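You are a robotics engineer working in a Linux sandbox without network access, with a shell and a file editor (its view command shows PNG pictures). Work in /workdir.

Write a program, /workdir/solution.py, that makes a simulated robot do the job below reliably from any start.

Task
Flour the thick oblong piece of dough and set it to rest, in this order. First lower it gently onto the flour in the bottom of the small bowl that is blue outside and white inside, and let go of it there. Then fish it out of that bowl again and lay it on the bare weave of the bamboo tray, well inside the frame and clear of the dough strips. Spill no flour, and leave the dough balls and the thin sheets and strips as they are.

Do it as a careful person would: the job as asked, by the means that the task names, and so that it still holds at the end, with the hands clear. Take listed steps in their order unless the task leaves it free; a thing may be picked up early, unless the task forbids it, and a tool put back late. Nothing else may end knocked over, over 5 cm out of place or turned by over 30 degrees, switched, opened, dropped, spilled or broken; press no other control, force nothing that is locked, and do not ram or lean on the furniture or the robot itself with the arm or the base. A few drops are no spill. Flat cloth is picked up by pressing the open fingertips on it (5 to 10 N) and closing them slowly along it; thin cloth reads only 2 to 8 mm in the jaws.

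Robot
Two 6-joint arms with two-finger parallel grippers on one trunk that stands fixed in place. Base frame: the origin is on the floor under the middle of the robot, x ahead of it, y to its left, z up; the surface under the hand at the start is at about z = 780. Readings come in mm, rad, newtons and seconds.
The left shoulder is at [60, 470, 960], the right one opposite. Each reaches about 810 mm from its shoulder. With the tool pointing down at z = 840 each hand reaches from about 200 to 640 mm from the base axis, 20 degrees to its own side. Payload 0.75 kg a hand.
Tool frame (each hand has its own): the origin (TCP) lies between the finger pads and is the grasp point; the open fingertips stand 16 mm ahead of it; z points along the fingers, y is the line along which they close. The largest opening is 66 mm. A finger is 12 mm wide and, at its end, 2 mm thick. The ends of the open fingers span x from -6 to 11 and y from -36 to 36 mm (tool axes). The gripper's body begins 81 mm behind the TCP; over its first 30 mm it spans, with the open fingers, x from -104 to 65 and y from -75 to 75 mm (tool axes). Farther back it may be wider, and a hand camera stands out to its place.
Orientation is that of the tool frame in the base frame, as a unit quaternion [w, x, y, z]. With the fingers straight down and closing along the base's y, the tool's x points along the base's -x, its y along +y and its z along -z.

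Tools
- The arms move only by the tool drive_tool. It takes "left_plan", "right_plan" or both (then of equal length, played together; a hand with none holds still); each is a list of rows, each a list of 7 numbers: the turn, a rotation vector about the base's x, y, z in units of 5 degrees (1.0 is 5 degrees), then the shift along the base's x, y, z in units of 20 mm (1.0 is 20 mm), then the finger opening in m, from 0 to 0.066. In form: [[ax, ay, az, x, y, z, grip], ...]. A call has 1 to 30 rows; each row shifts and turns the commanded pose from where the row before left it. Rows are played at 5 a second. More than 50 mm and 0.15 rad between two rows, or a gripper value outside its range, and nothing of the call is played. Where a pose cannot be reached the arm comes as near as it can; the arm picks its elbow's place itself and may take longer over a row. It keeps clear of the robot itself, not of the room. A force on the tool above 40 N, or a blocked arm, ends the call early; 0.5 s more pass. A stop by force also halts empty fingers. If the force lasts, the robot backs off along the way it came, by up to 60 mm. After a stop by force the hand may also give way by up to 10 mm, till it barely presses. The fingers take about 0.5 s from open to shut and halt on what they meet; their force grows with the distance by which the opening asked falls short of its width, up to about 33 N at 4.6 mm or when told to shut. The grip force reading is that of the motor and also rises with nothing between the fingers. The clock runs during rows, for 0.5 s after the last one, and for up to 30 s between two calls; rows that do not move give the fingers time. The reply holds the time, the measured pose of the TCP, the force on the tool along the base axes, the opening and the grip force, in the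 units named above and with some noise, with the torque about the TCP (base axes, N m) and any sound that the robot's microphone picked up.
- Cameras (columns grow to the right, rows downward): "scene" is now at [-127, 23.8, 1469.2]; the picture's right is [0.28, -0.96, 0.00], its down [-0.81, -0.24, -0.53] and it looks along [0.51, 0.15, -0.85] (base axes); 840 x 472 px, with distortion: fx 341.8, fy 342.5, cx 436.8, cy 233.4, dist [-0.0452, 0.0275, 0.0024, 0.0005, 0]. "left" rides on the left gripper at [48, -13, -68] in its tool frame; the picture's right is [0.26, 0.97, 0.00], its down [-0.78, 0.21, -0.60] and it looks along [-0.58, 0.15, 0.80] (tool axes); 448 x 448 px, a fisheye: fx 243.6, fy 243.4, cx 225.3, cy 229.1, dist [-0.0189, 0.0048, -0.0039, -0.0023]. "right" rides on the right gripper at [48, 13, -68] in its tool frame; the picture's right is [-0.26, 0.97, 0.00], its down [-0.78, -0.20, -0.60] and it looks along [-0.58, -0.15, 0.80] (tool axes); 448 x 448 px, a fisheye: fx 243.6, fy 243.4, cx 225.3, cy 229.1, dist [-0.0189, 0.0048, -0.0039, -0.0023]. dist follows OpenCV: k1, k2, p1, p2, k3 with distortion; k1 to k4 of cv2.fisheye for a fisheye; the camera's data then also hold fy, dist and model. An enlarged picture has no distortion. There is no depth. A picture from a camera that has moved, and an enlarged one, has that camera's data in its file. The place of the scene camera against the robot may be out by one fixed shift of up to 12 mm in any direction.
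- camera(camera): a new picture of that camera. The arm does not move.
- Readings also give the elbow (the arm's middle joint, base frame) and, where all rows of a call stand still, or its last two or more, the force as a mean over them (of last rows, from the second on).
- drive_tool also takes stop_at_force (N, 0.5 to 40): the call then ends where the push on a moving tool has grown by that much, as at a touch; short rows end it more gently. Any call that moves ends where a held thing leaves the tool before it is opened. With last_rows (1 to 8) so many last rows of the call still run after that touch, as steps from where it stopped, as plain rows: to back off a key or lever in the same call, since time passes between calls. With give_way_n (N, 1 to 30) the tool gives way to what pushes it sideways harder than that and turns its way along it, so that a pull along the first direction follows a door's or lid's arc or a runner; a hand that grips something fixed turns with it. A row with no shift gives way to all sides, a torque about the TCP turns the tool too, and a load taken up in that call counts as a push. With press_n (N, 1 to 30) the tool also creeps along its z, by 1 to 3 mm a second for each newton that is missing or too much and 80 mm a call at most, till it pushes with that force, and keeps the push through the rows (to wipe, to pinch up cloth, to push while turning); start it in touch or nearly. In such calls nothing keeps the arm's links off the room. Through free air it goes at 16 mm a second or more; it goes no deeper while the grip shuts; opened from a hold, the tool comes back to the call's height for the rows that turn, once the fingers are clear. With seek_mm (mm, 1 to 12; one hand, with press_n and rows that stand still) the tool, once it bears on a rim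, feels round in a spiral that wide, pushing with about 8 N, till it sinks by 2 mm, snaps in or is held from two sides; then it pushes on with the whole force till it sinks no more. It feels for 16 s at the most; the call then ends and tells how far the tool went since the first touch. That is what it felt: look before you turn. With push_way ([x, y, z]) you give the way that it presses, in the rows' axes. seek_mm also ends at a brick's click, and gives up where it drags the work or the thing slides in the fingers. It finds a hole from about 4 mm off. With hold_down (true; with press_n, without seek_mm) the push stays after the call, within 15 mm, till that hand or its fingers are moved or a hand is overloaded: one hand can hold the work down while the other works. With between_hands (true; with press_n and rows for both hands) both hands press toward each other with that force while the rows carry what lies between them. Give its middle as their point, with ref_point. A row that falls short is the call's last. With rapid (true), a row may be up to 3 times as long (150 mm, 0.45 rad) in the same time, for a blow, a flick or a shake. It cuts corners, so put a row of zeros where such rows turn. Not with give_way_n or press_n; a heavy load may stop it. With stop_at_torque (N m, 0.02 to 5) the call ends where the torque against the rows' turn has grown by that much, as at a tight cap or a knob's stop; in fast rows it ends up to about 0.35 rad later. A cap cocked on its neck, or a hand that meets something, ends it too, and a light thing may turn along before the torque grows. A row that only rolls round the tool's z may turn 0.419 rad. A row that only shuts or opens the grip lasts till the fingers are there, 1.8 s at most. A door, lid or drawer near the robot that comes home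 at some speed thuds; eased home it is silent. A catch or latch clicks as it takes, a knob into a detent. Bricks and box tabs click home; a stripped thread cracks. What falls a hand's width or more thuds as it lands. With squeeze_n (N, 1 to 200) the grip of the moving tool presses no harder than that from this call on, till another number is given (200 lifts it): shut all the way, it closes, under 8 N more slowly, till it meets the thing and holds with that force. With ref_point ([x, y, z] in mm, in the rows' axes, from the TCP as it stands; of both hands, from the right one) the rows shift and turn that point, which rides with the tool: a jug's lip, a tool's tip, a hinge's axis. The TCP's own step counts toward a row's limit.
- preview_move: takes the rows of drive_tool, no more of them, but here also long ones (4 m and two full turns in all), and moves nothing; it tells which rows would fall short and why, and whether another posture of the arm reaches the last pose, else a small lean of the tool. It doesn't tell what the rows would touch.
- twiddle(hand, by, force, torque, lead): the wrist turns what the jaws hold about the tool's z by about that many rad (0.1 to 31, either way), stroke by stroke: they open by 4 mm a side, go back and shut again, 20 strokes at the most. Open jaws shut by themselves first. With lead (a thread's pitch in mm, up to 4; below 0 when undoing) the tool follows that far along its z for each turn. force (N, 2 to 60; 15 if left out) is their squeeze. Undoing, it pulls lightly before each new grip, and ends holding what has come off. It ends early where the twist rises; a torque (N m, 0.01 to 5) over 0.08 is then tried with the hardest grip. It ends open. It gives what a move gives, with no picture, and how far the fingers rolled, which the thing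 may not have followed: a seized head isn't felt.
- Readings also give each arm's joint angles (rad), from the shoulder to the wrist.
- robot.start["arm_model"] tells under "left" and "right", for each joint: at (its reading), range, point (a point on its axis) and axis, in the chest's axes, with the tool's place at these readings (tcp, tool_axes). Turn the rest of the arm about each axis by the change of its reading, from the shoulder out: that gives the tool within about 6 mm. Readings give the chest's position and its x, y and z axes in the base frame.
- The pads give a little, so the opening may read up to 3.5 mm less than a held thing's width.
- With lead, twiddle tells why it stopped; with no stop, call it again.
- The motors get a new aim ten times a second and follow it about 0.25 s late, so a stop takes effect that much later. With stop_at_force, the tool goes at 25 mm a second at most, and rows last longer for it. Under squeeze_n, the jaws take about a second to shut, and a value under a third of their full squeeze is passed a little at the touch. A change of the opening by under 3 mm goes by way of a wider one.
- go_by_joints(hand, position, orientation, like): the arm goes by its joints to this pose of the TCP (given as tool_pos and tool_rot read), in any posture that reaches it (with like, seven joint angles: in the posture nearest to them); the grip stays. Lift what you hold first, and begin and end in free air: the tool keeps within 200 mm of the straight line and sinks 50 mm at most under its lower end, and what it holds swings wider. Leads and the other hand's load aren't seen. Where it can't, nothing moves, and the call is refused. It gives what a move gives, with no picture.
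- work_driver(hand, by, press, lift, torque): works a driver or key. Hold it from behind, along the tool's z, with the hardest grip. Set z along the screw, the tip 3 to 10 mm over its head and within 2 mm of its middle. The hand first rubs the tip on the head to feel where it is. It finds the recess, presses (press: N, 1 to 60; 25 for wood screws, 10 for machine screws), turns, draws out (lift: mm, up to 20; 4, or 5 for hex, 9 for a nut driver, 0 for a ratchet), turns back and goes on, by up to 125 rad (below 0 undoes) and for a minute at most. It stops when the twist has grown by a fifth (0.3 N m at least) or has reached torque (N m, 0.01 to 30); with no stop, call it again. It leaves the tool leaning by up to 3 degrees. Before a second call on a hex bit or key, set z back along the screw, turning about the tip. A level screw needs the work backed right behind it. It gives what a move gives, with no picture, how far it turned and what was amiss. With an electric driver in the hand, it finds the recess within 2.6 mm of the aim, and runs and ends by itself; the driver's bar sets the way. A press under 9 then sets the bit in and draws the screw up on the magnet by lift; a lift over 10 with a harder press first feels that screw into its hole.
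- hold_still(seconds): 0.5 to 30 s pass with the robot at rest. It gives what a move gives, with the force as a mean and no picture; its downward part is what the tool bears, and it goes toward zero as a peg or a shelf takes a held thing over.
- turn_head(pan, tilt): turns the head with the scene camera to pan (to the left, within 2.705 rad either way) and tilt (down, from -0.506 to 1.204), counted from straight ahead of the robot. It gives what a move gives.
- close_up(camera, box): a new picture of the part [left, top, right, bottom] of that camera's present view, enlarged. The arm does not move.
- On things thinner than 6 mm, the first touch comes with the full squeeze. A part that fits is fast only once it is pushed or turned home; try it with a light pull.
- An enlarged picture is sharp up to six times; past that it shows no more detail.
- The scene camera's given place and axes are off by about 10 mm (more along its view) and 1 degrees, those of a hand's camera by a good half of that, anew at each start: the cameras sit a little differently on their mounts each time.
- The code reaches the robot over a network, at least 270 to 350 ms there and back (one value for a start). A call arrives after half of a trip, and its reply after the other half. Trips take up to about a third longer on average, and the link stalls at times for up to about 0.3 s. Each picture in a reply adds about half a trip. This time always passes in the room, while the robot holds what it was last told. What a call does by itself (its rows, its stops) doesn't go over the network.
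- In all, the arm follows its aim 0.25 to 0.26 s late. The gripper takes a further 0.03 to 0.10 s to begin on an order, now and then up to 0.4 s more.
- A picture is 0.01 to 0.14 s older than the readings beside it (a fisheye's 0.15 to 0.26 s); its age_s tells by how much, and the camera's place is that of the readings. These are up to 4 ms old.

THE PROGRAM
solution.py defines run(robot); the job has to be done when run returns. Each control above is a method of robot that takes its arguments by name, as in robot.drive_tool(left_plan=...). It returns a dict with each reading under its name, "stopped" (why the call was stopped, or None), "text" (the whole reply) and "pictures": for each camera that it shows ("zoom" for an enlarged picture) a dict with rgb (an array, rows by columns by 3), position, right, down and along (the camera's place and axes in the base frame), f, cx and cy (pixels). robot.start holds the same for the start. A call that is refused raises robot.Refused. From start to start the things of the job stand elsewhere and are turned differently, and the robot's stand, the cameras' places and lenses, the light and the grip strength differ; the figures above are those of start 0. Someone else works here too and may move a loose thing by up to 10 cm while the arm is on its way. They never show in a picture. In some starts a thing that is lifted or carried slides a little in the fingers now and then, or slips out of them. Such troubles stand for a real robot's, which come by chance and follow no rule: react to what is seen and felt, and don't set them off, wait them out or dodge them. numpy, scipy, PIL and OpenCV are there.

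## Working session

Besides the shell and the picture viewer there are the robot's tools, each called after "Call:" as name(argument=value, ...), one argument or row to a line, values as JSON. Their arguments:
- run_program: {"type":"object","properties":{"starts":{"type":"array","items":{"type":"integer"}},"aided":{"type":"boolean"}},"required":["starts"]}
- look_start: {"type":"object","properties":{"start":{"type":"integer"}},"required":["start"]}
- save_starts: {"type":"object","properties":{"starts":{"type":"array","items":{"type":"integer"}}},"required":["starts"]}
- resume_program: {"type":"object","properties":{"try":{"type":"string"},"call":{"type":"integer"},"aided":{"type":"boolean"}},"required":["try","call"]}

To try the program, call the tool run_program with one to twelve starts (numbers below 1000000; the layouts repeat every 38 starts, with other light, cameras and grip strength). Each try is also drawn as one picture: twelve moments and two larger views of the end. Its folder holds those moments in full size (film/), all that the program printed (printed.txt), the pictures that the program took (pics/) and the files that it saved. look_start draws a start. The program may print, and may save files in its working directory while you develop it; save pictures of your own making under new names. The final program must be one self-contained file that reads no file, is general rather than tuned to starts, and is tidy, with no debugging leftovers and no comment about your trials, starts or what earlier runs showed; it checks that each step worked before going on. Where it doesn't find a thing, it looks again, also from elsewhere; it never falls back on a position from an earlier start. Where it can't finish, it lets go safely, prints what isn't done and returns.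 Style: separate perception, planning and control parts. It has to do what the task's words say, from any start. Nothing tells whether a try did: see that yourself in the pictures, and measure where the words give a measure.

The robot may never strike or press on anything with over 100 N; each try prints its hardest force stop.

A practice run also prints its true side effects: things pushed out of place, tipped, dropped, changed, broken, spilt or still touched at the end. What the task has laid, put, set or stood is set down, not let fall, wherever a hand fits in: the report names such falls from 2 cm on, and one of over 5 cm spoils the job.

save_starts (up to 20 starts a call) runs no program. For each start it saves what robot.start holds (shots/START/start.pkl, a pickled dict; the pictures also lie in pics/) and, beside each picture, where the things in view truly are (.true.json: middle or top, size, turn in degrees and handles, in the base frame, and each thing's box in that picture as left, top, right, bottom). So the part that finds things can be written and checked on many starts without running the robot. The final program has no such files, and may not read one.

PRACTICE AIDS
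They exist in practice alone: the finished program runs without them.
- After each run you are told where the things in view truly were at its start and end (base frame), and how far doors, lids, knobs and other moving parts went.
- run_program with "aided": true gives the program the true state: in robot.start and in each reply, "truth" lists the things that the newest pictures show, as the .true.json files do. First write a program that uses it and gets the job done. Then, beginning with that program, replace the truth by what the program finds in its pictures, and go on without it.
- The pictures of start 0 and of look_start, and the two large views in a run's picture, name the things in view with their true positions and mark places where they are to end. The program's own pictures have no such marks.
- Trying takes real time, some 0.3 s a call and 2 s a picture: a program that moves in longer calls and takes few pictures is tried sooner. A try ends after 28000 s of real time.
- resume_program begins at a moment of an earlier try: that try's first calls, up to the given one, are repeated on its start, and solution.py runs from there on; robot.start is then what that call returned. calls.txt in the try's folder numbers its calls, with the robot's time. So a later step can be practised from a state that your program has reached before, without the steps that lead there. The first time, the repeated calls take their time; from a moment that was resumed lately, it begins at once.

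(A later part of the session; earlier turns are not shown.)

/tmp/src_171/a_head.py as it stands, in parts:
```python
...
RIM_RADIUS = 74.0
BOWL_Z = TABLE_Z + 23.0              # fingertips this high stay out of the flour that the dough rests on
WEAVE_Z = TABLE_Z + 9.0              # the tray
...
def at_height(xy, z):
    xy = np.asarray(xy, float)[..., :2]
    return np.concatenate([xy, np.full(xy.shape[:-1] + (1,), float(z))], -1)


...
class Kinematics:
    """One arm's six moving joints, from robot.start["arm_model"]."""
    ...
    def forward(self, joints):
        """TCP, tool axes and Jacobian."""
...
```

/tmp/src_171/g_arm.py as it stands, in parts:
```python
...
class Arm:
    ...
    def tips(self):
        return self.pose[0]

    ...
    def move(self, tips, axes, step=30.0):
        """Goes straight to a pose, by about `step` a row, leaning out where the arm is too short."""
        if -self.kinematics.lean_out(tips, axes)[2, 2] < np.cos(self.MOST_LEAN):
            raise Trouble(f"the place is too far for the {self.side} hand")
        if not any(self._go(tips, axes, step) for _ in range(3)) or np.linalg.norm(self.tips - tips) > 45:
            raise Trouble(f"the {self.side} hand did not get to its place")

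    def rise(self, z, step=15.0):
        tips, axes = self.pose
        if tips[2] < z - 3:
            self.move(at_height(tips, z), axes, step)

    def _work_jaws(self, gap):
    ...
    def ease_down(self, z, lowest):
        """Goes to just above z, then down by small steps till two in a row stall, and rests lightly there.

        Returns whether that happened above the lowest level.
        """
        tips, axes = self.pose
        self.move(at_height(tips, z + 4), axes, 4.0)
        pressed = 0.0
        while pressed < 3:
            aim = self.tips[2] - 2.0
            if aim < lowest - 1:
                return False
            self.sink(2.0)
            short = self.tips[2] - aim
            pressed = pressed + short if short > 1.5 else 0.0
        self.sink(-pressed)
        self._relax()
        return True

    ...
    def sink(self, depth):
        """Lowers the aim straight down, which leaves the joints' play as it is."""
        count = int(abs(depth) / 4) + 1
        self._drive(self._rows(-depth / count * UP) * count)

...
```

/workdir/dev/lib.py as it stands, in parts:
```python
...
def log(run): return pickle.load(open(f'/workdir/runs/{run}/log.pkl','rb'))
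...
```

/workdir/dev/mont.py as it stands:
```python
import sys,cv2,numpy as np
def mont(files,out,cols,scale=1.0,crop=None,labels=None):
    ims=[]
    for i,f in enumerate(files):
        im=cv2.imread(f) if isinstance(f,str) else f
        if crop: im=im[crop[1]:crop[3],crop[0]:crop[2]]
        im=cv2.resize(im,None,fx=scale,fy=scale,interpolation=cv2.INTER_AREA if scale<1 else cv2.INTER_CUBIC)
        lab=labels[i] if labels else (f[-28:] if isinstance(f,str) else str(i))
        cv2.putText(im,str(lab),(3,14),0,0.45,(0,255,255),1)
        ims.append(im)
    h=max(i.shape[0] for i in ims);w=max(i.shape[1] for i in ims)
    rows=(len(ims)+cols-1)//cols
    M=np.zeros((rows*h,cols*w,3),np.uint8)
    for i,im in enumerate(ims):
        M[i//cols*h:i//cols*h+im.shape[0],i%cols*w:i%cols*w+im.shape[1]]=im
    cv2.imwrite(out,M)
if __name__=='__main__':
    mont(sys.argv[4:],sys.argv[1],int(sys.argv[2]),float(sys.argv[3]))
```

View /tmp/m.png

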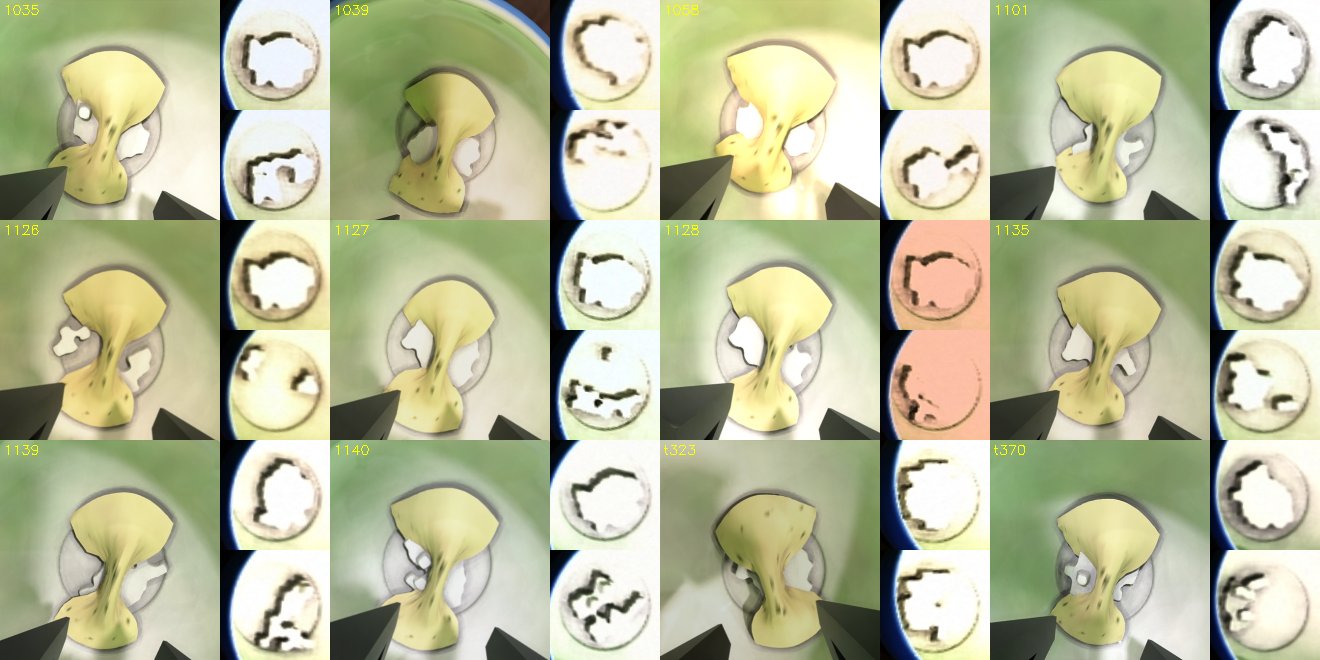

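```bash
cd /workdir/dev; python - <<'E'
from lib import *
np.set_printoptions(precision=1,suppress=True,linewidth=200)
for r in ('171_start1101','171_start370','171_start1127'):
    L=log(r); print(r)
    for i in range(22,33):
        d=L[i][2].get('dbg')
        if d and L[i][2]['right_finger_gap']>60: print(i,'want',(d['qg']-d['q0'])*1e3,'got',(d['q1']-d['q0'])*1e3,'l0',d['l0']*1e3,'l1',d['l1']*1e3,'q3',d['q1'][2].round(2))
E
sed -n 34,43p ../runs/171_start1101/printed.txt | cut -c1-150; grep -B8 -m1 "sink" ../runs/171_start370/printed.txt | cut -c1-150
```

```text
171_start1101
22 want [  -7.2   48.8   72.2    5.1 -115.2  -12.2] got [  -8.    41.5   81.6    9.5 -123.2  -12.1] l0 [ 3.  21.  -4.6 -4.5 -5.5  3. ] l1 [-3.  21.   9.   0.1 -5.5 -3. ] q3 1.43
24 want [  0.8  36.4  12.4  -3.  -42.7  31.6] got [ -2.1  33.1  22.9  -2.6 -49.2  26.1] l0 [-3.  21.   9.   0.1 -5.5 -3. ] l1 [-0.  21.  -1.6 -4.5 -5.5  3. ] q3 1.46
26 want [  2.7  28.    0.9   0.7 -29.6 -32. ] got [  1.6  25.7   2.8  -0.9 -30.4 -23.5] l0 [-0.  21.  -1.6 -4.5 -5.5  3. ] l1 [ 3.  21.  -3.4 -2.9 -5.5 -3. ] q3 1.46
28 want [ -0.   20.3   6.8   1.  -27.1  -1.9] got [ -0.4  21.1  17.2   4.6 -24.8 -15.7] l0 [ 3.  21.  -3.4 -2.9 -5.5 -3. ] l1 [ 3.  21.  -1.4 -4.5 -5.5  3. ] q3 1.48
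171_start370
22 want [  -9.1   49.2   61.8   -6.  -113.2    0.6] got [ -10.1   47.5   64.9   -7.6 -113.7    0.7] l0 [ 3.  21.   9.  -4.5 -5.5  3. ] l1 [-3.  21.   9.  -4.5 -5.5  2.9] q3 1.38
24 want [  6.8  38.2   3.7   0.2 -42.6  44.4] got [  7.7  37.7   9.6  -1.9 -47.8  40.3] l0 [-3.  21.   9.  -4.5 -5.5  2.9] l1 [ 3.  21.   3.3 -2.4 -5.5  3. ] q3 1.39
26 want [ -0.   28.   -1.    0.9 -27.1   7.8] got [  0.8  23.5   4.9   0.9 -35.9   9.9] l0 [ 3.  21.   3.3 -2.4 -5.5  3. ] l1 [ 2.2 21.  -2.5 -2.3 -5.5  3. ] q3 1.39
28 want [  0.   20.3   5.7  -1.1 -26.    2.4] got [ -0.5  17.   17.1   0.6 -21.5   4.1] l0 [ 2.2 21.  -2.5 -2.3 -5.5  3. ] l1 [ 2.7 21.  -2.4 -4.  -5.5  1.4] q3 1.41
171_start1127
22 want [  -5.4   65.1   52.1    7.6 -114.2   -4.9] got [  -6.6   61.6   58.4    6.7 -117.1   -2.3] l0 [ 3.  21.   9.   0.3 -5.5  3. ] l1 [-3.  21.   9.   4.5 -5.5 -3. ] q3 1.62
24 want [  0.1  39.6   8.    2.5 -47.4  -7. ] got [ -1.   35.5  11.1   1.9 -48.5  -1.5] l0 [-3.  21.   9.   4.5 -5.5 -3. ] l1 [-1.9 21.   9.   4.5 -5.5 -3. ] q3 1.63
26 want [  0.5  31.9   6.5   2.  -36.3  -8.8] got [ -1.1  30.7   7.4   6.9 -32.5 -18. ] l0 [-1.9 21.   9.   4.5 -5.5 -3. ] l1 [-0.3 21.   9.  -0.5 -5.5  3. ] q3 1.63
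28 want [  0.2 -24.6 -14.1  -6.4  35.3  10.6] got [ -0.3 -26.2 -23.5 -10.5  35.8   8.9] l0 [-0.3 21.   9.  -0.5 -5.5  3. ] l1 [  0.2 -21.   -9.   -4.5   5.5   3. ] q3 1.61
29 want [  0.5  29.4  18.8   5.4 -37.8  -0.8] got [  0.9  32.4  29.9   6.3 -47.4   3.4] l0 [  0.2 -21.   -9.   -4.5   5.5   3. ] l1 [-0.2 21.   9.   4.5 -5.5 -1.3] q3 1.64
31 want [ -0.  -31.5 -19.3  -2.2  46.4  -1.3] got [ -0.  -27.  -39.6  -4.9  66.3  -1.3] l0 [-0.2 21.   9.   4.5 -5.5 -1.3] l1 [ -0.2 -21.    9.   -1.8   5.5  -3. ] q3 1.6
32 want [  0.   23.5  29.5   3.9 -57.1  -2.5] got [ -0.1  21.4  31.9  11.6 -74.   -6.8] l0 [ -0.2 -21.    9.   -1.8   5.5  -3. ] l1 [-0.  21.   9.  -3.1 -5.5  1.2] q3 1.63
[23] pic ['right']
    plan_grasp [ 471.2 -211.4] yaw 84 w 59.5 mid [ 471.4 -211.4] area 4300
[24] t49 r [ 470.4 -213.5  808.8] err [-0.9 -2.1 -1.2] rot [-0.   0.   0.1] hd -96 lean 0 F [-1.  0.  4.] gap 65.9 0.0
[25] pic ['right']
    plan_grasp [ 471.2 -211.5] yaw 86 w 59.0 mid [ 471.4 -211.6] area 4252
[26] t51 r [ 471.5 -212.3  795.6] err [ 0.3 -0.8  0.6] rot [-0.  -0.1 -0.5] hd -95 lean 0 F [3. 1. 6.] gap 65.9 0.1
[27] pic ['right']
[28] t53 r [ 467.4 -214.2  781. ] err [-4.1 -1.9 -3. ] rot [-0.2  0.8  0.6] hd -94 lean 1 F [3. 2. 6.] gap 65.9 0.0
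[29] t54 sink [2.] [ 467.6 -214.1  779.1] F [ 0. -0.  6.] gap 65.9 0.1
[30] t55 sink [2.] [ 467.9 -213.7  777.5] F [-0. -1.  7.] gap 65.9 0.0
[23] pic ['right']
    plan_grasp [ 475.9 -217. ] yaw 88 w 62.2 mid [ 476. -217.] area 4769
[24] t49 r [ 475.1 -217.4  808.7] err [-0.8 -0.4 -1.3] rot [-0.1 -0.   0.4] hd -92 lean 0 F [3. 0. 6.] gap 65.9 0.0
[25] pic ['right']
    plan_grasp [ 476.3 -216.2] yaw 88 w 62.8 mid [ 476.5 -216.2] area 4885
[26] t51 r [ 476.5 -215.5  795.6] err [0.2 0.7 0.6] rot [ 0.2 -0.4 -0.1] hd -92 lean 0 F [4. 2. 7.] gap 65.9 0.1
[27] pic ['right']
[28] t53 r [ 472.6 -218.   782.8] err [-3.9 -2.5 -1.2] rot [-0.3  0.7 -0.1] hd -92 lean 0 F [2. 2. 9.] gap 65.7 0.0
[29] t54 sink [2.] [ 472.8 -218.   782.7] F [ 1.  1. 13.] gap 65.5 0.1
```

```bash
cd /workdir/dev; cat > dr.py <<'E'
from lib import *
np.set_printoptions(precision=1,suppress=True,linewidth=200)
rows=[]
for a in sys.argv[1:]:
  for d in sorted(glob.glob(f'/workdir/runs/{a}_*')):
    r=d.split('/')[-1]; L=log(r); out=[]
    for i,(n,k,rep) in enumerate(L):
        dbg=rep.get('dbg')
        if not dbg or n!='drive_tool': continue
        h=dbg['side']; j=i+1; e=None; depth=0
        while j<len(L) and L[j][0]=='camera': j+=1
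        while j<len(L) and L[j][0]=='drive_tool' and h+'_plan' in L[j][1] and 'dbg' not in L[j][2]:
            P=np.array(L[j][1][h+'_plan'])
            if np.abs(P[-1,:5]).sum()>0 or P[-1,5]>=0: break
            e=j; j+=1
        if e is None: continue
        K=Kinematics(L[0][2],h); p0=np.array(rep[h+'_tool_pos']); p1=np.array(L[e][2][h+'_tool_pos']); u=p0-K.shoulder; u=u[:2]/np.linalg.norm(u[:2])
        J=K.forward(dbg['q1'])[2]; dn=np.linalg.solve(J,np.r_[0,0,-12,0,0,0])
        tau=J.T@np.r_[rep[h+'_force'],np.array(rep[h+'_ft_torque'])*1000/200]/1000
        rows.append([dbg['l1'][2]*1e3,dn[2]*1e3,(p1-p0)[:2]@u,np.cross(u,(p1-p0)[:2]),p1[2]-p0[2],p1[2],tau[2],int(r[-3:])])
rows=np.array(rows); rows=rows[np.argsort(rows[:,0])]
print('lead want radial tang dz z tau start'); print(rows[rows[:,0]<8]); R=rows[rows[:,0]>=8]; print(len(R),R.mean(0),R.std(0))
E
python dr.py 165 157 134 2>/dev/null
```

```text
lead want radial tang dz z tau start
[[ -9.   11.9   1.7  -0.8 -12.8 795.5   0.7  59. ]
 [ -9.   16.    1.7  -0.4 -15.3 809.3  -0.7  59. ]
 [ -9.   17.1   3.5  -1.3 -16.9 809.4   7.6  64. ]
 [ -9.   13.    3.7  -0.4 -14.3 796.5   7.   64. ]
 [ -9.   13.   -0.4  -0.4 -13.3 796.4  -3.4  70. ]
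 [ -9.   18.5  -0.7  -0.5 -19.4 813.1   1.5  78. ]
 [ -9.   13.8   2.    0.  -15.2 800.9  -2.8  78. ]
 [ -9.   16.7   3.1   0.8 -16.5 811.7   5.3  70. ]
 [ -9.   14.1   0.7  -0.8 -13.2 807.8  -3.1  83. ]
 [ -9.   13.1   0.8   0.8 -13.4 797.7   7.5  89. ]
 [ -9.   17.    0.    0.8 -15.8 814.4  -1.4  88. ]
 [ -9.   16.5   1.1   1.1 -15.6 811.4  -2.7 101. ]
 [ -9.   11.6   0.3   1.3  -8.7 796.6   3.  101. ]
 [ -9.   12.6   1.7   1.  -11.3 797.6   3.7  88. ]
 [ -9.   16.1   3.8  -0.7  -9.2 815.3   6.8  58. ]
 [ -9.   16.4   0.8  -0.3 -15.  812.7   2.3  55. ]
 [ -9.    9.1  -1.1   0.4  -5.4 793.9   1.5  52. ]
 [ -9.   15.3   3.5   0.2 -15.8 811.8  -0.6  52. ]
 [ -9.   16.2   2.2   1.1  -9.6 817.3   5.9  55. ]
 [ -9.   18.8   1.1  -1.1 -18.  814.1   1.3  54. ]
 [ -9.   18.6   0.5   0.5 -15.8 817.5  -1.9  54. ]
 [ -9.    6.8   3.5  -0.1 -15.3 797.3   5.3  57. ]
 [ -9.   17.6  -0.8   0.5 -12.9 817.4  -3.1  56. ]
 [ -9.   15.6   0.4  -0.6 -13.1 813.    0.6  50. ]
 [ -9.    6.2   3.2  -0.3 -11.2 796.    4.9  39. ]
 [ -9.   17.8   0.3   1.  -16.2 816.    2.1  39. ]
 [ -9.   17.   -0.3  -0.3 -19.1 811.5   1.1  39. ]
 [ -9.   11.1   0.4   0.   -4.4 799.9  -2.4  50. ]
 [ -9.   11.4  -1.9   0.4  -6.5 801.7   0.2  51. ]
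 [ -9.   16.5   1.9   0.5 -10.7 819.2   7.5  27. ]
 [ -9.   12.6   1.5   0.2 -11.2 796.7  -2.  108. ]
 [ -9.   17.1   4.3  -0.1 -15.4 812.1   6.8 108. ]
 [ -9.   14.4   2.5  -0.6 -10.3 819.3   6.6  57. ]
 [ -9.   18.4   0.9   0.3 -16.6 814.2   1.6  57. ]
 [ -9.    6.1   3.7  -0.1 -10.8 796.1   5.5  58. ]
 [ -9.   16.4  -0.7  -0.5 -12.3 814.3   0.9 328. ]
 [ -9.   16.8   1.8   0.5 -15.5 811.7   2.8 385. ]
 [ -9.   17.2  -0.5  -0.5 -18.4 812.3  -2.7 382. ]
 [ -9.   17.9   1.7   1.9 -19.7 810.9  -1.2 375. ]
 [ -9.   12.4   0.4   0.   -9.1 797.8   7.7 375. ]
 [ -9.   17.7   1.6  -0.3 -18.9 811.5   0.1 360. ]
 [ -9.    6.4   2.8   0.5 -10.7 796.1   5.7 370. ]
 [ -9.   15.8   1.1   0.9 -22.7 801.3  -1.5 356. ]
 [ -9.   13.    1.   -0.1 -12.9 808.2   1.9 323. ]
 [ -9.   12.7   0.8  -0.3 -10.5 798.9  -2.7 328. ]
 [ -9.   16.1  -1.8  -0.5 -14.1 812.4  -2.3 356. ]
 [ -9.   18.3   3.    0.3 -16.9 813.8   5.6 324. ]
 [ -7.3  10.9   0.7  -0.3 -13.4 819.3  -2.5 323. ]
 [ -7.   17.7   0.1  -0.5 -16.8 814.4  -2.8  35. ]
 [ -6.8   7.7   4.3   0.4 -11.1 805.2   4.8 101. ]
 [ -6.2  16.4   0.8  -0.4 -14.6 811.6  -3.  102. ]
 [ -5.8   6.8   3.5   0.8 -14.8 797.    4.8 323. ]
 [ -4.1   6.5   1.2  -0.2 -13.2 796.2  -2.1  97. ]
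 [ -3.6  16.6   0.1  -0.2 -14.9 810.2  -2.8 327. ]
 [ -3.    6.7   0.5   0.5 -15.8 795.8  -3.1  35. ]
 [ -1.4  11.8   0.2   0.9 -12.3 814.1  -0.3  39. ]
 [  0.4   6.5   0.1  -0.3 -11.7 795.4  -2.4 385. ]
 [  1.6   6.2  -0.1   0.4 -13.  792.2  -2.3 323. ]
 [  1.6   9.5   0.   -0.6 -14.8 816.3  -2.3 375. ]
 [  1.7  17.1   0.3   0.9 -18.3 817.5   0.2  53. ]
 [  1.9  19.    0.2   1.3 -15.6 818.3  -3.9  35. ]
 [  2.6   6.5  -0.8  -0.1 -14.1 796.   -2.7 325. ]
 [  3.5   6.4   0.7  -0.2 -13.  796.1  -2.8 326. ]
 [  4.    6.2   0.3  -1.2  -9.7 797.8  -1.9  89. ]
 [  4.3  16.7  -2.6  -0.5 -14.7 810.7   0.2  97. ]
 [  4.6   6.7   0.7   0.3 -10.9 799.6   0.8  78. ]
 [  4.6   6.7  -0.2  -1.2 -15.1 796.2  -2.4  27. ]
 [  5.   13.7  -0.5   0.2 -14.  797.9  -2.6 105. ]
 [  5.4   6.8   0.   -0.6 -15.6 796.7  -2.3 356. ]
 [  5.5   7.2  -0.    0.5 -18.3 796.8  -2.8  70. ]
 [  5.8   6.7  -0.    0.3 -14.8 796.6  -1.  327. ]
 [  6.9   6.4   0.9   0.4 -12.4 796.2  -0.4 360. ]
 [  7.9   6.5  -0.1   0.2 -15.1 795.2  -2.8  53. ]]
109 [  9.    9.9  -0.    0.  -15.1 810.3  -1.9 157. ] [  0.    2.7   0.9   0.6   3.    9.5   1.8 127.8]
```

```bash
cd /workdir; python - <<'E'
p='/workdir/src/g_arm.py'; s=open(p).read()
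s=s.replace('''        """Goes to just above z, then down by small steps till two in a row stall, and rests lightly there.
''','''        """Sinks to just above z, then by small steps till two in a row stall, and rests lightly there.
''').replace('''        tips, axes = self.pose
        self.move(at_height(tips, z + 4), axes, 4.0)
        pressed = 0.0
''','''        self.sink(self.tips[2] - z - 4)
        pressed = 0.0
''')
open(p,'w').write(s)
E
cd dev; python lg.py 171_start1139 76 96 left | cut -c1-150 | sed 's/0.006999999999999999/7/g'; python lg.py 171_start1140 80 92 left | cut -c1-150| sed 's/0.006999999999999999/7/g'
```

```text
76 drive_tool {'left_plan': (2, 0.066, 0.066)} 146.8 [317.6, -57.2, 820.9] 65.4 0.0 None
77 camera {'camera': 'left'} None None None None None
78 drive_tool {'left_plan': (7, 0.062, 0.038), 'squeeze_n': 200.0} 149.9 [318.8, -59.5, 802.6] 38.0 0.0 None
79 drive_tool {'left_plan': (2, 0.038, 0.038)} 151.2 [319.3, -59.1, 799.7] 38.0 0.0 None
80 drive_tool {'left_plan': (1, 0.038, 0.038)} 152.2 [319.6, -59.7, 797.5] 38.0 0.0 None
81 drive_tool {'left_plan': (1, 0.038, 0.038)} 153.3 [319.4, -58.8, 794.7] 38.0 0.1 None
82 drive_tool {'left_plan': (1, 0.038, 0.038)} 154.3 [319.5, -59.4, 798.4] 38.0 0.1 None
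83 drive_tool {'left_plan': (7, 0.03414285714285715, 0.011), 'squeeze_n': 200.0} 160.3 [319.1, -58.2, 794.8] 10.7 0.4 None
84 drive_tool {'left_plan': (1, 7, 7), 'squeeze_n': 4.0} 162.6 [319.5, -58.2, 797.3] 7.5 0.6 None
85 drive_tool {'left_plan': (1, 7, 7)} 164.1 [319.5, -58.7, 797.4] 6.7 0.2 None
86 hold_still {'seconds': 0.5} 165.5 [319.4, -58.6, 797.3] 6.7 0.6 None
87 drive_tool {'left_plan': (1, 7, 7), 'squeeze_n': 2.0} 166.5 [319.4, -58.6, 797.2] 6.7 0.9 None
88 drive_tool {'left_plan': (6, 7, 7)} 168.7 [321.0, -59.0, 829.8] 6.7 0.5 None
89 drive_tool {'left_plan': (5, 7, 7)} 170.6 [322.5, -65.1, 896.2] 6.7 0.9 None
90 drive_tool {'left_plan': (7, 7, 7)} 172.8 [319.7, -61.9, 896.0] 6.7 0.8 None
91 drive_tool {'left_plan': (8, 7, 7)} 175.3 [395.9, 99.4, 897.4] 6.7 0.6 None
92 camera {'camera': 'left'} None None None None None
93 drive_tool {'left_plan': (2, 7, 7)} 177.1 [395.7, 105.3, 883.5] 6.7 1.1 None
94 camera {'camera': 'left'} None None None None None
95 drive_tool {'left_plan': (2, 7, 7)} 178.8 [397.1, 104.8, 869.1] 6.7 1.3 None
80 drive_tool {'left_plan': (2, 0.038, 0.038)} 159.1 [315.7, -50.5, 803.1] 38.4 0.1 None
81 drive_tool {'left_plan': (2, 0.038, 0.038)} 160.5 [315.7, -50.7, 801.0] 38.4 0.0 None
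82 drive_tool {'left_plan': (2, 0.038, 0.038)} 161.7 [316.0, -50.9, 796.6] 38.4 0.0 None
83 drive_tool {'left_plan': (1, 0.038, 0.038)} 162.8 [314.9, -48.8, 795.7] 38.4 0.1 None
84 drive_tool {'left_plan': (7, 0.03414285714285715, 0.011), 'squeeze_n': 200.0} 165.3 [312.2, -48.7, 795.4] 8.2 3.3 None
85 drive_tool {'left_plan': (1, 7, 7), 'squeeze_n': 4.0} 167.3 [314.0, -47.3, 795.6] 7.8 0.5 None
86 drive_tool {'left_plan': (1, 7, 7)} 168.4 [314.1, -47.4, 795.7] 6.6 0.4 None
87 hold_still {'seconds': 0.5} 170.0 [314.2, -47.4, 795.8] 6.6 0.6 None
88 drive_tool {'left_plan': (1, 7, 7), 'squeeze_n': 2.0} 171.1 [314.3, -47.4, 795.8] 6.6 0.1 None
89 hold_still {'seconds': 0.5} 172.4 [314.3, -47.5, 795.8] 6.6 1.2 None
90 drive_tool {'left_plan': (6, 7, 7)} 174.5 [314.7, -46.8, 828.6] 6.6 0.7 None
91 drive_tool {'left_plan': (5, 7, 7)} 176.4 [317.5, -54.0, 894.1] 6.6 0.2 None
```

```bash
cd /workdir/dev; python hx.py left "j([6.2],4); j([6.2]); j([6.2],2)"
```

```text
(no output)
```

Call:
resume_program(
  try="171_start1139",
  call=87,
  aided=true,
)

```text
start 1139: the program ran to its end; ended at 188 s after 14 calls; force stops 0; side effects: dough piece is still touched; picture: runs/172_start1139/film.png
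truly, at the start (base frame, mm): flattened dough piece middle [477.0, -215.0, 784.0]; cereal bowl middle [394.0, 103.0, 814.0], turned -168.0 degrees; bamboo tray middle [780.0, 422.0, 796.0], turned -90.0 degrees; purple spatula middle [572.0, -296.0, 784.0], turned -151.0 degrees; floury dough bowl middle [658.0, 58.0, 827.0], turned -90.0 degrees; dough lump middle [666.0, 74.0, 827.0]
truly, at the end (base frame, mm): flattened dough piece middle [323.0, -61.0, 872.0]; cereal bowl middle [394.0, 103.0, 814.0], turned -168.0 degrees; bamboo tray middle [780.0, 422.0, 796.0], turned -90.0 degrees; pasta machine crank middle [553.0, -495.0, 871.0], turned to -0.0 degrees (shut 0.0, open 360.0); purple spatula middle [572.0, -296.0, 784.0], turned -151.0 degrees; floury dough bowl middle [658.0, 58.0, 827.0], turned -90.0 degrees; left wide noodle roller middle [613.0, -600.0, 887.0], turned to 0.0 degrees (shut 0.0, open 360.0); right wide noodle roller middle [612.0, -617.0, 887.0], turned to 0.0 degrees (shut 0.0, open 360.0); left fine noodle roller middle [611.0, -635.0, 887.0], turned to 0.0 degrees (shut 0.0, open 360.0); plain roller middle [616.0, -548.0, 880.0], turned to -0.0 degrees (shut 0.0, open 360.0); right fine noodle roller middle [610.0, -652.0, 887.0], turned to 0.0 degrees (shut 0.0, open 360.0); dough lump middle [666.0, 74.0, 827.0]
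truly, parts that move: pasta machine crank turns from 0 (shut) to 360 (open) degrees: -0 at the start, -0 to -0 on the way, -0 at the end; right wide noodle roller turns from 0 (shut) to 360 (open) degrees: 0 at the start, 0 to 0 on the way, 0 at the end; plain roller turns from 0 (shut) to 360 (open) degrees: -0 at the start, -0 to -0 on the way, -0 at the end; thickness dial turns from 0 (shut) to 270 (open) degrees: 45 at the start, 45 to 45 on the way, 45 at the end; left wide noodle roller turns from 0 (shut) to 360 (open) degrees: 0 at the start, 0 to 0 on the way, 0 at the end; left fine noodle roller turns from 0 (shut) to 360 (open) degrees: 0 at the start, 0 to 0 on the way, 0 at the end; right fine noodle roller turns from 0 (shut) to 360 (open) degrees: 0 at the start, 0 to 0 on the way, 0 at the end
j6.2:5.4/0.9 j6.2:5.6/0.8 j6.2:5.6/0.7 z783[-1, -1, -9] mv:5.6/0.7 mv:5.6/1.3 z838[-1, 0, -10] mv:5.7/0.9 mv:5.7/0.8 mv:5.7/0.9 mv:5.7/1.1 mv:5.7/0.7 mv:5.7/1.2 z866[-1, -2, -10]
```

Call:
resume_program(
  try="171_start1140",
  call=89,
  aided=true,
)

```text
start 1140: the program ran to its end; ended at 194 s after 14 calls; force stops 0; side effects: dough piece is still touched; picture: runs/173_start1140/film.png
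truly, at the start (base frame, mm): flattened dough piece middle [427.0, -165.0, 784.0]; cereal bowl middle [283.0, 183.0, 814.0], turned -112.0 degrees; bamboo tray middle [730.0, 473.0, 796.0], turned -90.0 degrees; floury dough bowl middle [608.0, 108.0, 827.0], turned -90.0 degrees; dough lump middle [616.0, 124.0, 827.0]; purple spatula middle [522.0, -246.0, 784.0], turned -151.0 degrees
truly, at the end (base frame, mm): flattened dough piece middle [318.0, -40.0, 871.0]; cereal bowl middle [283.0, 183.0, 814.0], turned -112.0 degrees; bamboo tray middle [730.0, 473.0, 796.0], turned -90.0 degrees; pasta machine crank middle [503.0, -445.0, 871.0], turned to -0.0 degrees (shut 0.0, open 360.0); purple spatula middle [522.0, -246.0, 784.0], turned -151.0 degrees; right wide noodle roller middle [562.0, -566.0, 887.0], turned to 0.0 degrees (shut 0.0, open 360.0); left fine noodle roller middle [561.0, -585.0, 887.0], turned to 0.0 degrees (shut 0.0, open 360.0); left wide noodle roller middle [563.0, -549.0, 887.0], turned to 0.0 degrees (shut 0.0, open 360.0); right fine noodle roller middle [560.0, -602.0, 887.0], turned to 0.0 degrees (shut 0.0, open 360.0); plain roller middle [566.0, -498.0, 880.0], turned to -0.0 degrees (shut 0.0, open 360.0); floury dough bowl middle [608.0, 108.0, 827.0], turned -90.0 degrees; dough lump middle [616.0, 124.0, 827.0]; dough sheet middle [676.0, -235.0, 782.0]; thickness dial middle [668.0, -486.0, 880.0], turned to 45.0 degrees (shut 0.0, open 270.0)
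truly, parts that move: pasta machine crank turns from 0 (shut) to 360 (open) degrees: -0 at the start, -0 to -0 on the way, -0 at the end; right wide noodle roller turns from 0 (shut) to 360 (open) degrees: 0 at the start, 0 to 0 on the way, 0 at the end; left wide noodle roller turns from 0 (shut) to 360 (open) degrees: 0 at the start, 0 to 0 on the way, 0 at the end; right fine noodle roller turns from 0 (shut) to 360 (open) degrees: 0 at the start, 0 to 0 on the way, 0 at the end; plain roller turns from 0 (shut) to 360 (open) degrees: -0 at the start, -0 to -0 on the way, -0 at the end; thickness dial turns from 0 (shut) to 270 (open) degrees: 45 at the start, 45 to 45 on the way, 45 at the end; left fine noodle roller turns from 0 (shut) to 360 (open) degrees: 0 at the start, 0 to 0 on the way, 0 at the end
j6.2:6.4/0.5 j6.2:6.4/0.6 j6.2:6.4/0.5 z780[1, 8, -8] mv:6.4/0.9 mv:6.4/0.8 z836[2, 9, -8] mv:6.4/0.7 mv:6.4/0.8 mv:6.4/0.1 mv:6.4/0.7 mv:6.4/0.8 mv:6.4/0.4 z864[2, 7, -9]
```

```bash
cd /workdir; python - <<'E'
p='/workdir/src/a_head.py'; s=open(p).read()
s=s.replace("# fingertips this high stay out of the flour that the dough rests on","# with the fingertips this high, a held dough meets the flour")
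open(p,'w').write(s)
E
dev/build.sh final; awk 'length>120' solution.py; python -m pyflakes solution.py 2>&1 | head; python - <<'E'
import ast,re,collections
s=open('/workdir/solution.py').read(); t=ast.parse(s)
names=set()
for n in ast.walk(t):
    if isinstance(n,(ast.FunctionDef,ast.ClassDef)): names.add(n.name)
    elif isinstance(n,ast.Name) and isinstance(n.ctx,ast.Store): names.add(n.id)
    elif isinstance(n,ast.Attribute) and isinstance(n.ctx,ast.Store): names.add(n.attr)
    elif isinstance(n,ast.alias): names.add(n.asname or n.name)
c=collections.Counter(re.findall(r'\w+',s))
print('unused',[n for n in names if c[n]<2]); print(re.findall(r'.*\b(?:open\(|print\(|truth|pickle|trial|debug).*',s))
E
sed -n '/def ease_down/,/def sink_to/p' solution.py; cd dev; timeout 550 python mock.py "none slip1 slip2" 2>&1 | grep -E "Done|Not done|Trace"; cp ../solution.py /tmp/final_174.py; rm -rf /tmp/src_174; cp -r ../src /tmp/src_174
```

```text
1388 solution.py
python3.13: No module named pyflakes
unused []
['        print("Not done: the dough is " + ("floured, but not" if self.floured else "neither floured nor")', '                    print("Done: the floured dough rests on the tray\'s bare weave.")', '                print(f"Looking again, since {trouble}.")']
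    def ease_down(self, z, lowest):
        """Sinks to just above z, then by small steps till two in a row stall, and rests lightly there.

        Returns whether that happened above the lowest level.
        """
        self.sink(self.tips[2] - z - 4)
        pressed = 0.0
        while pressed < 3:
            aim = self.tips[2] - 2.0
            if aim < lowest - 1:
                return False
            self.sink(2.0)
            short = self.tips[2] - aim
            pressed = pressed + short if short > 1.5 else 0.0
        self.sink(-pressed)
        self._relax()
        return True

    def sink_to(self, z):
Done: the floured dough rests on the tray's bare weave. | 100 | calls
Looking again, since the right hand has lost the dough. | Done: the floured dough rests on the tray's bare weave. | 131 | calls
Looking again, since the left hand has lost the dough. | Done: the floured dough rests on the tray's bare weave. | 132 | calls
```

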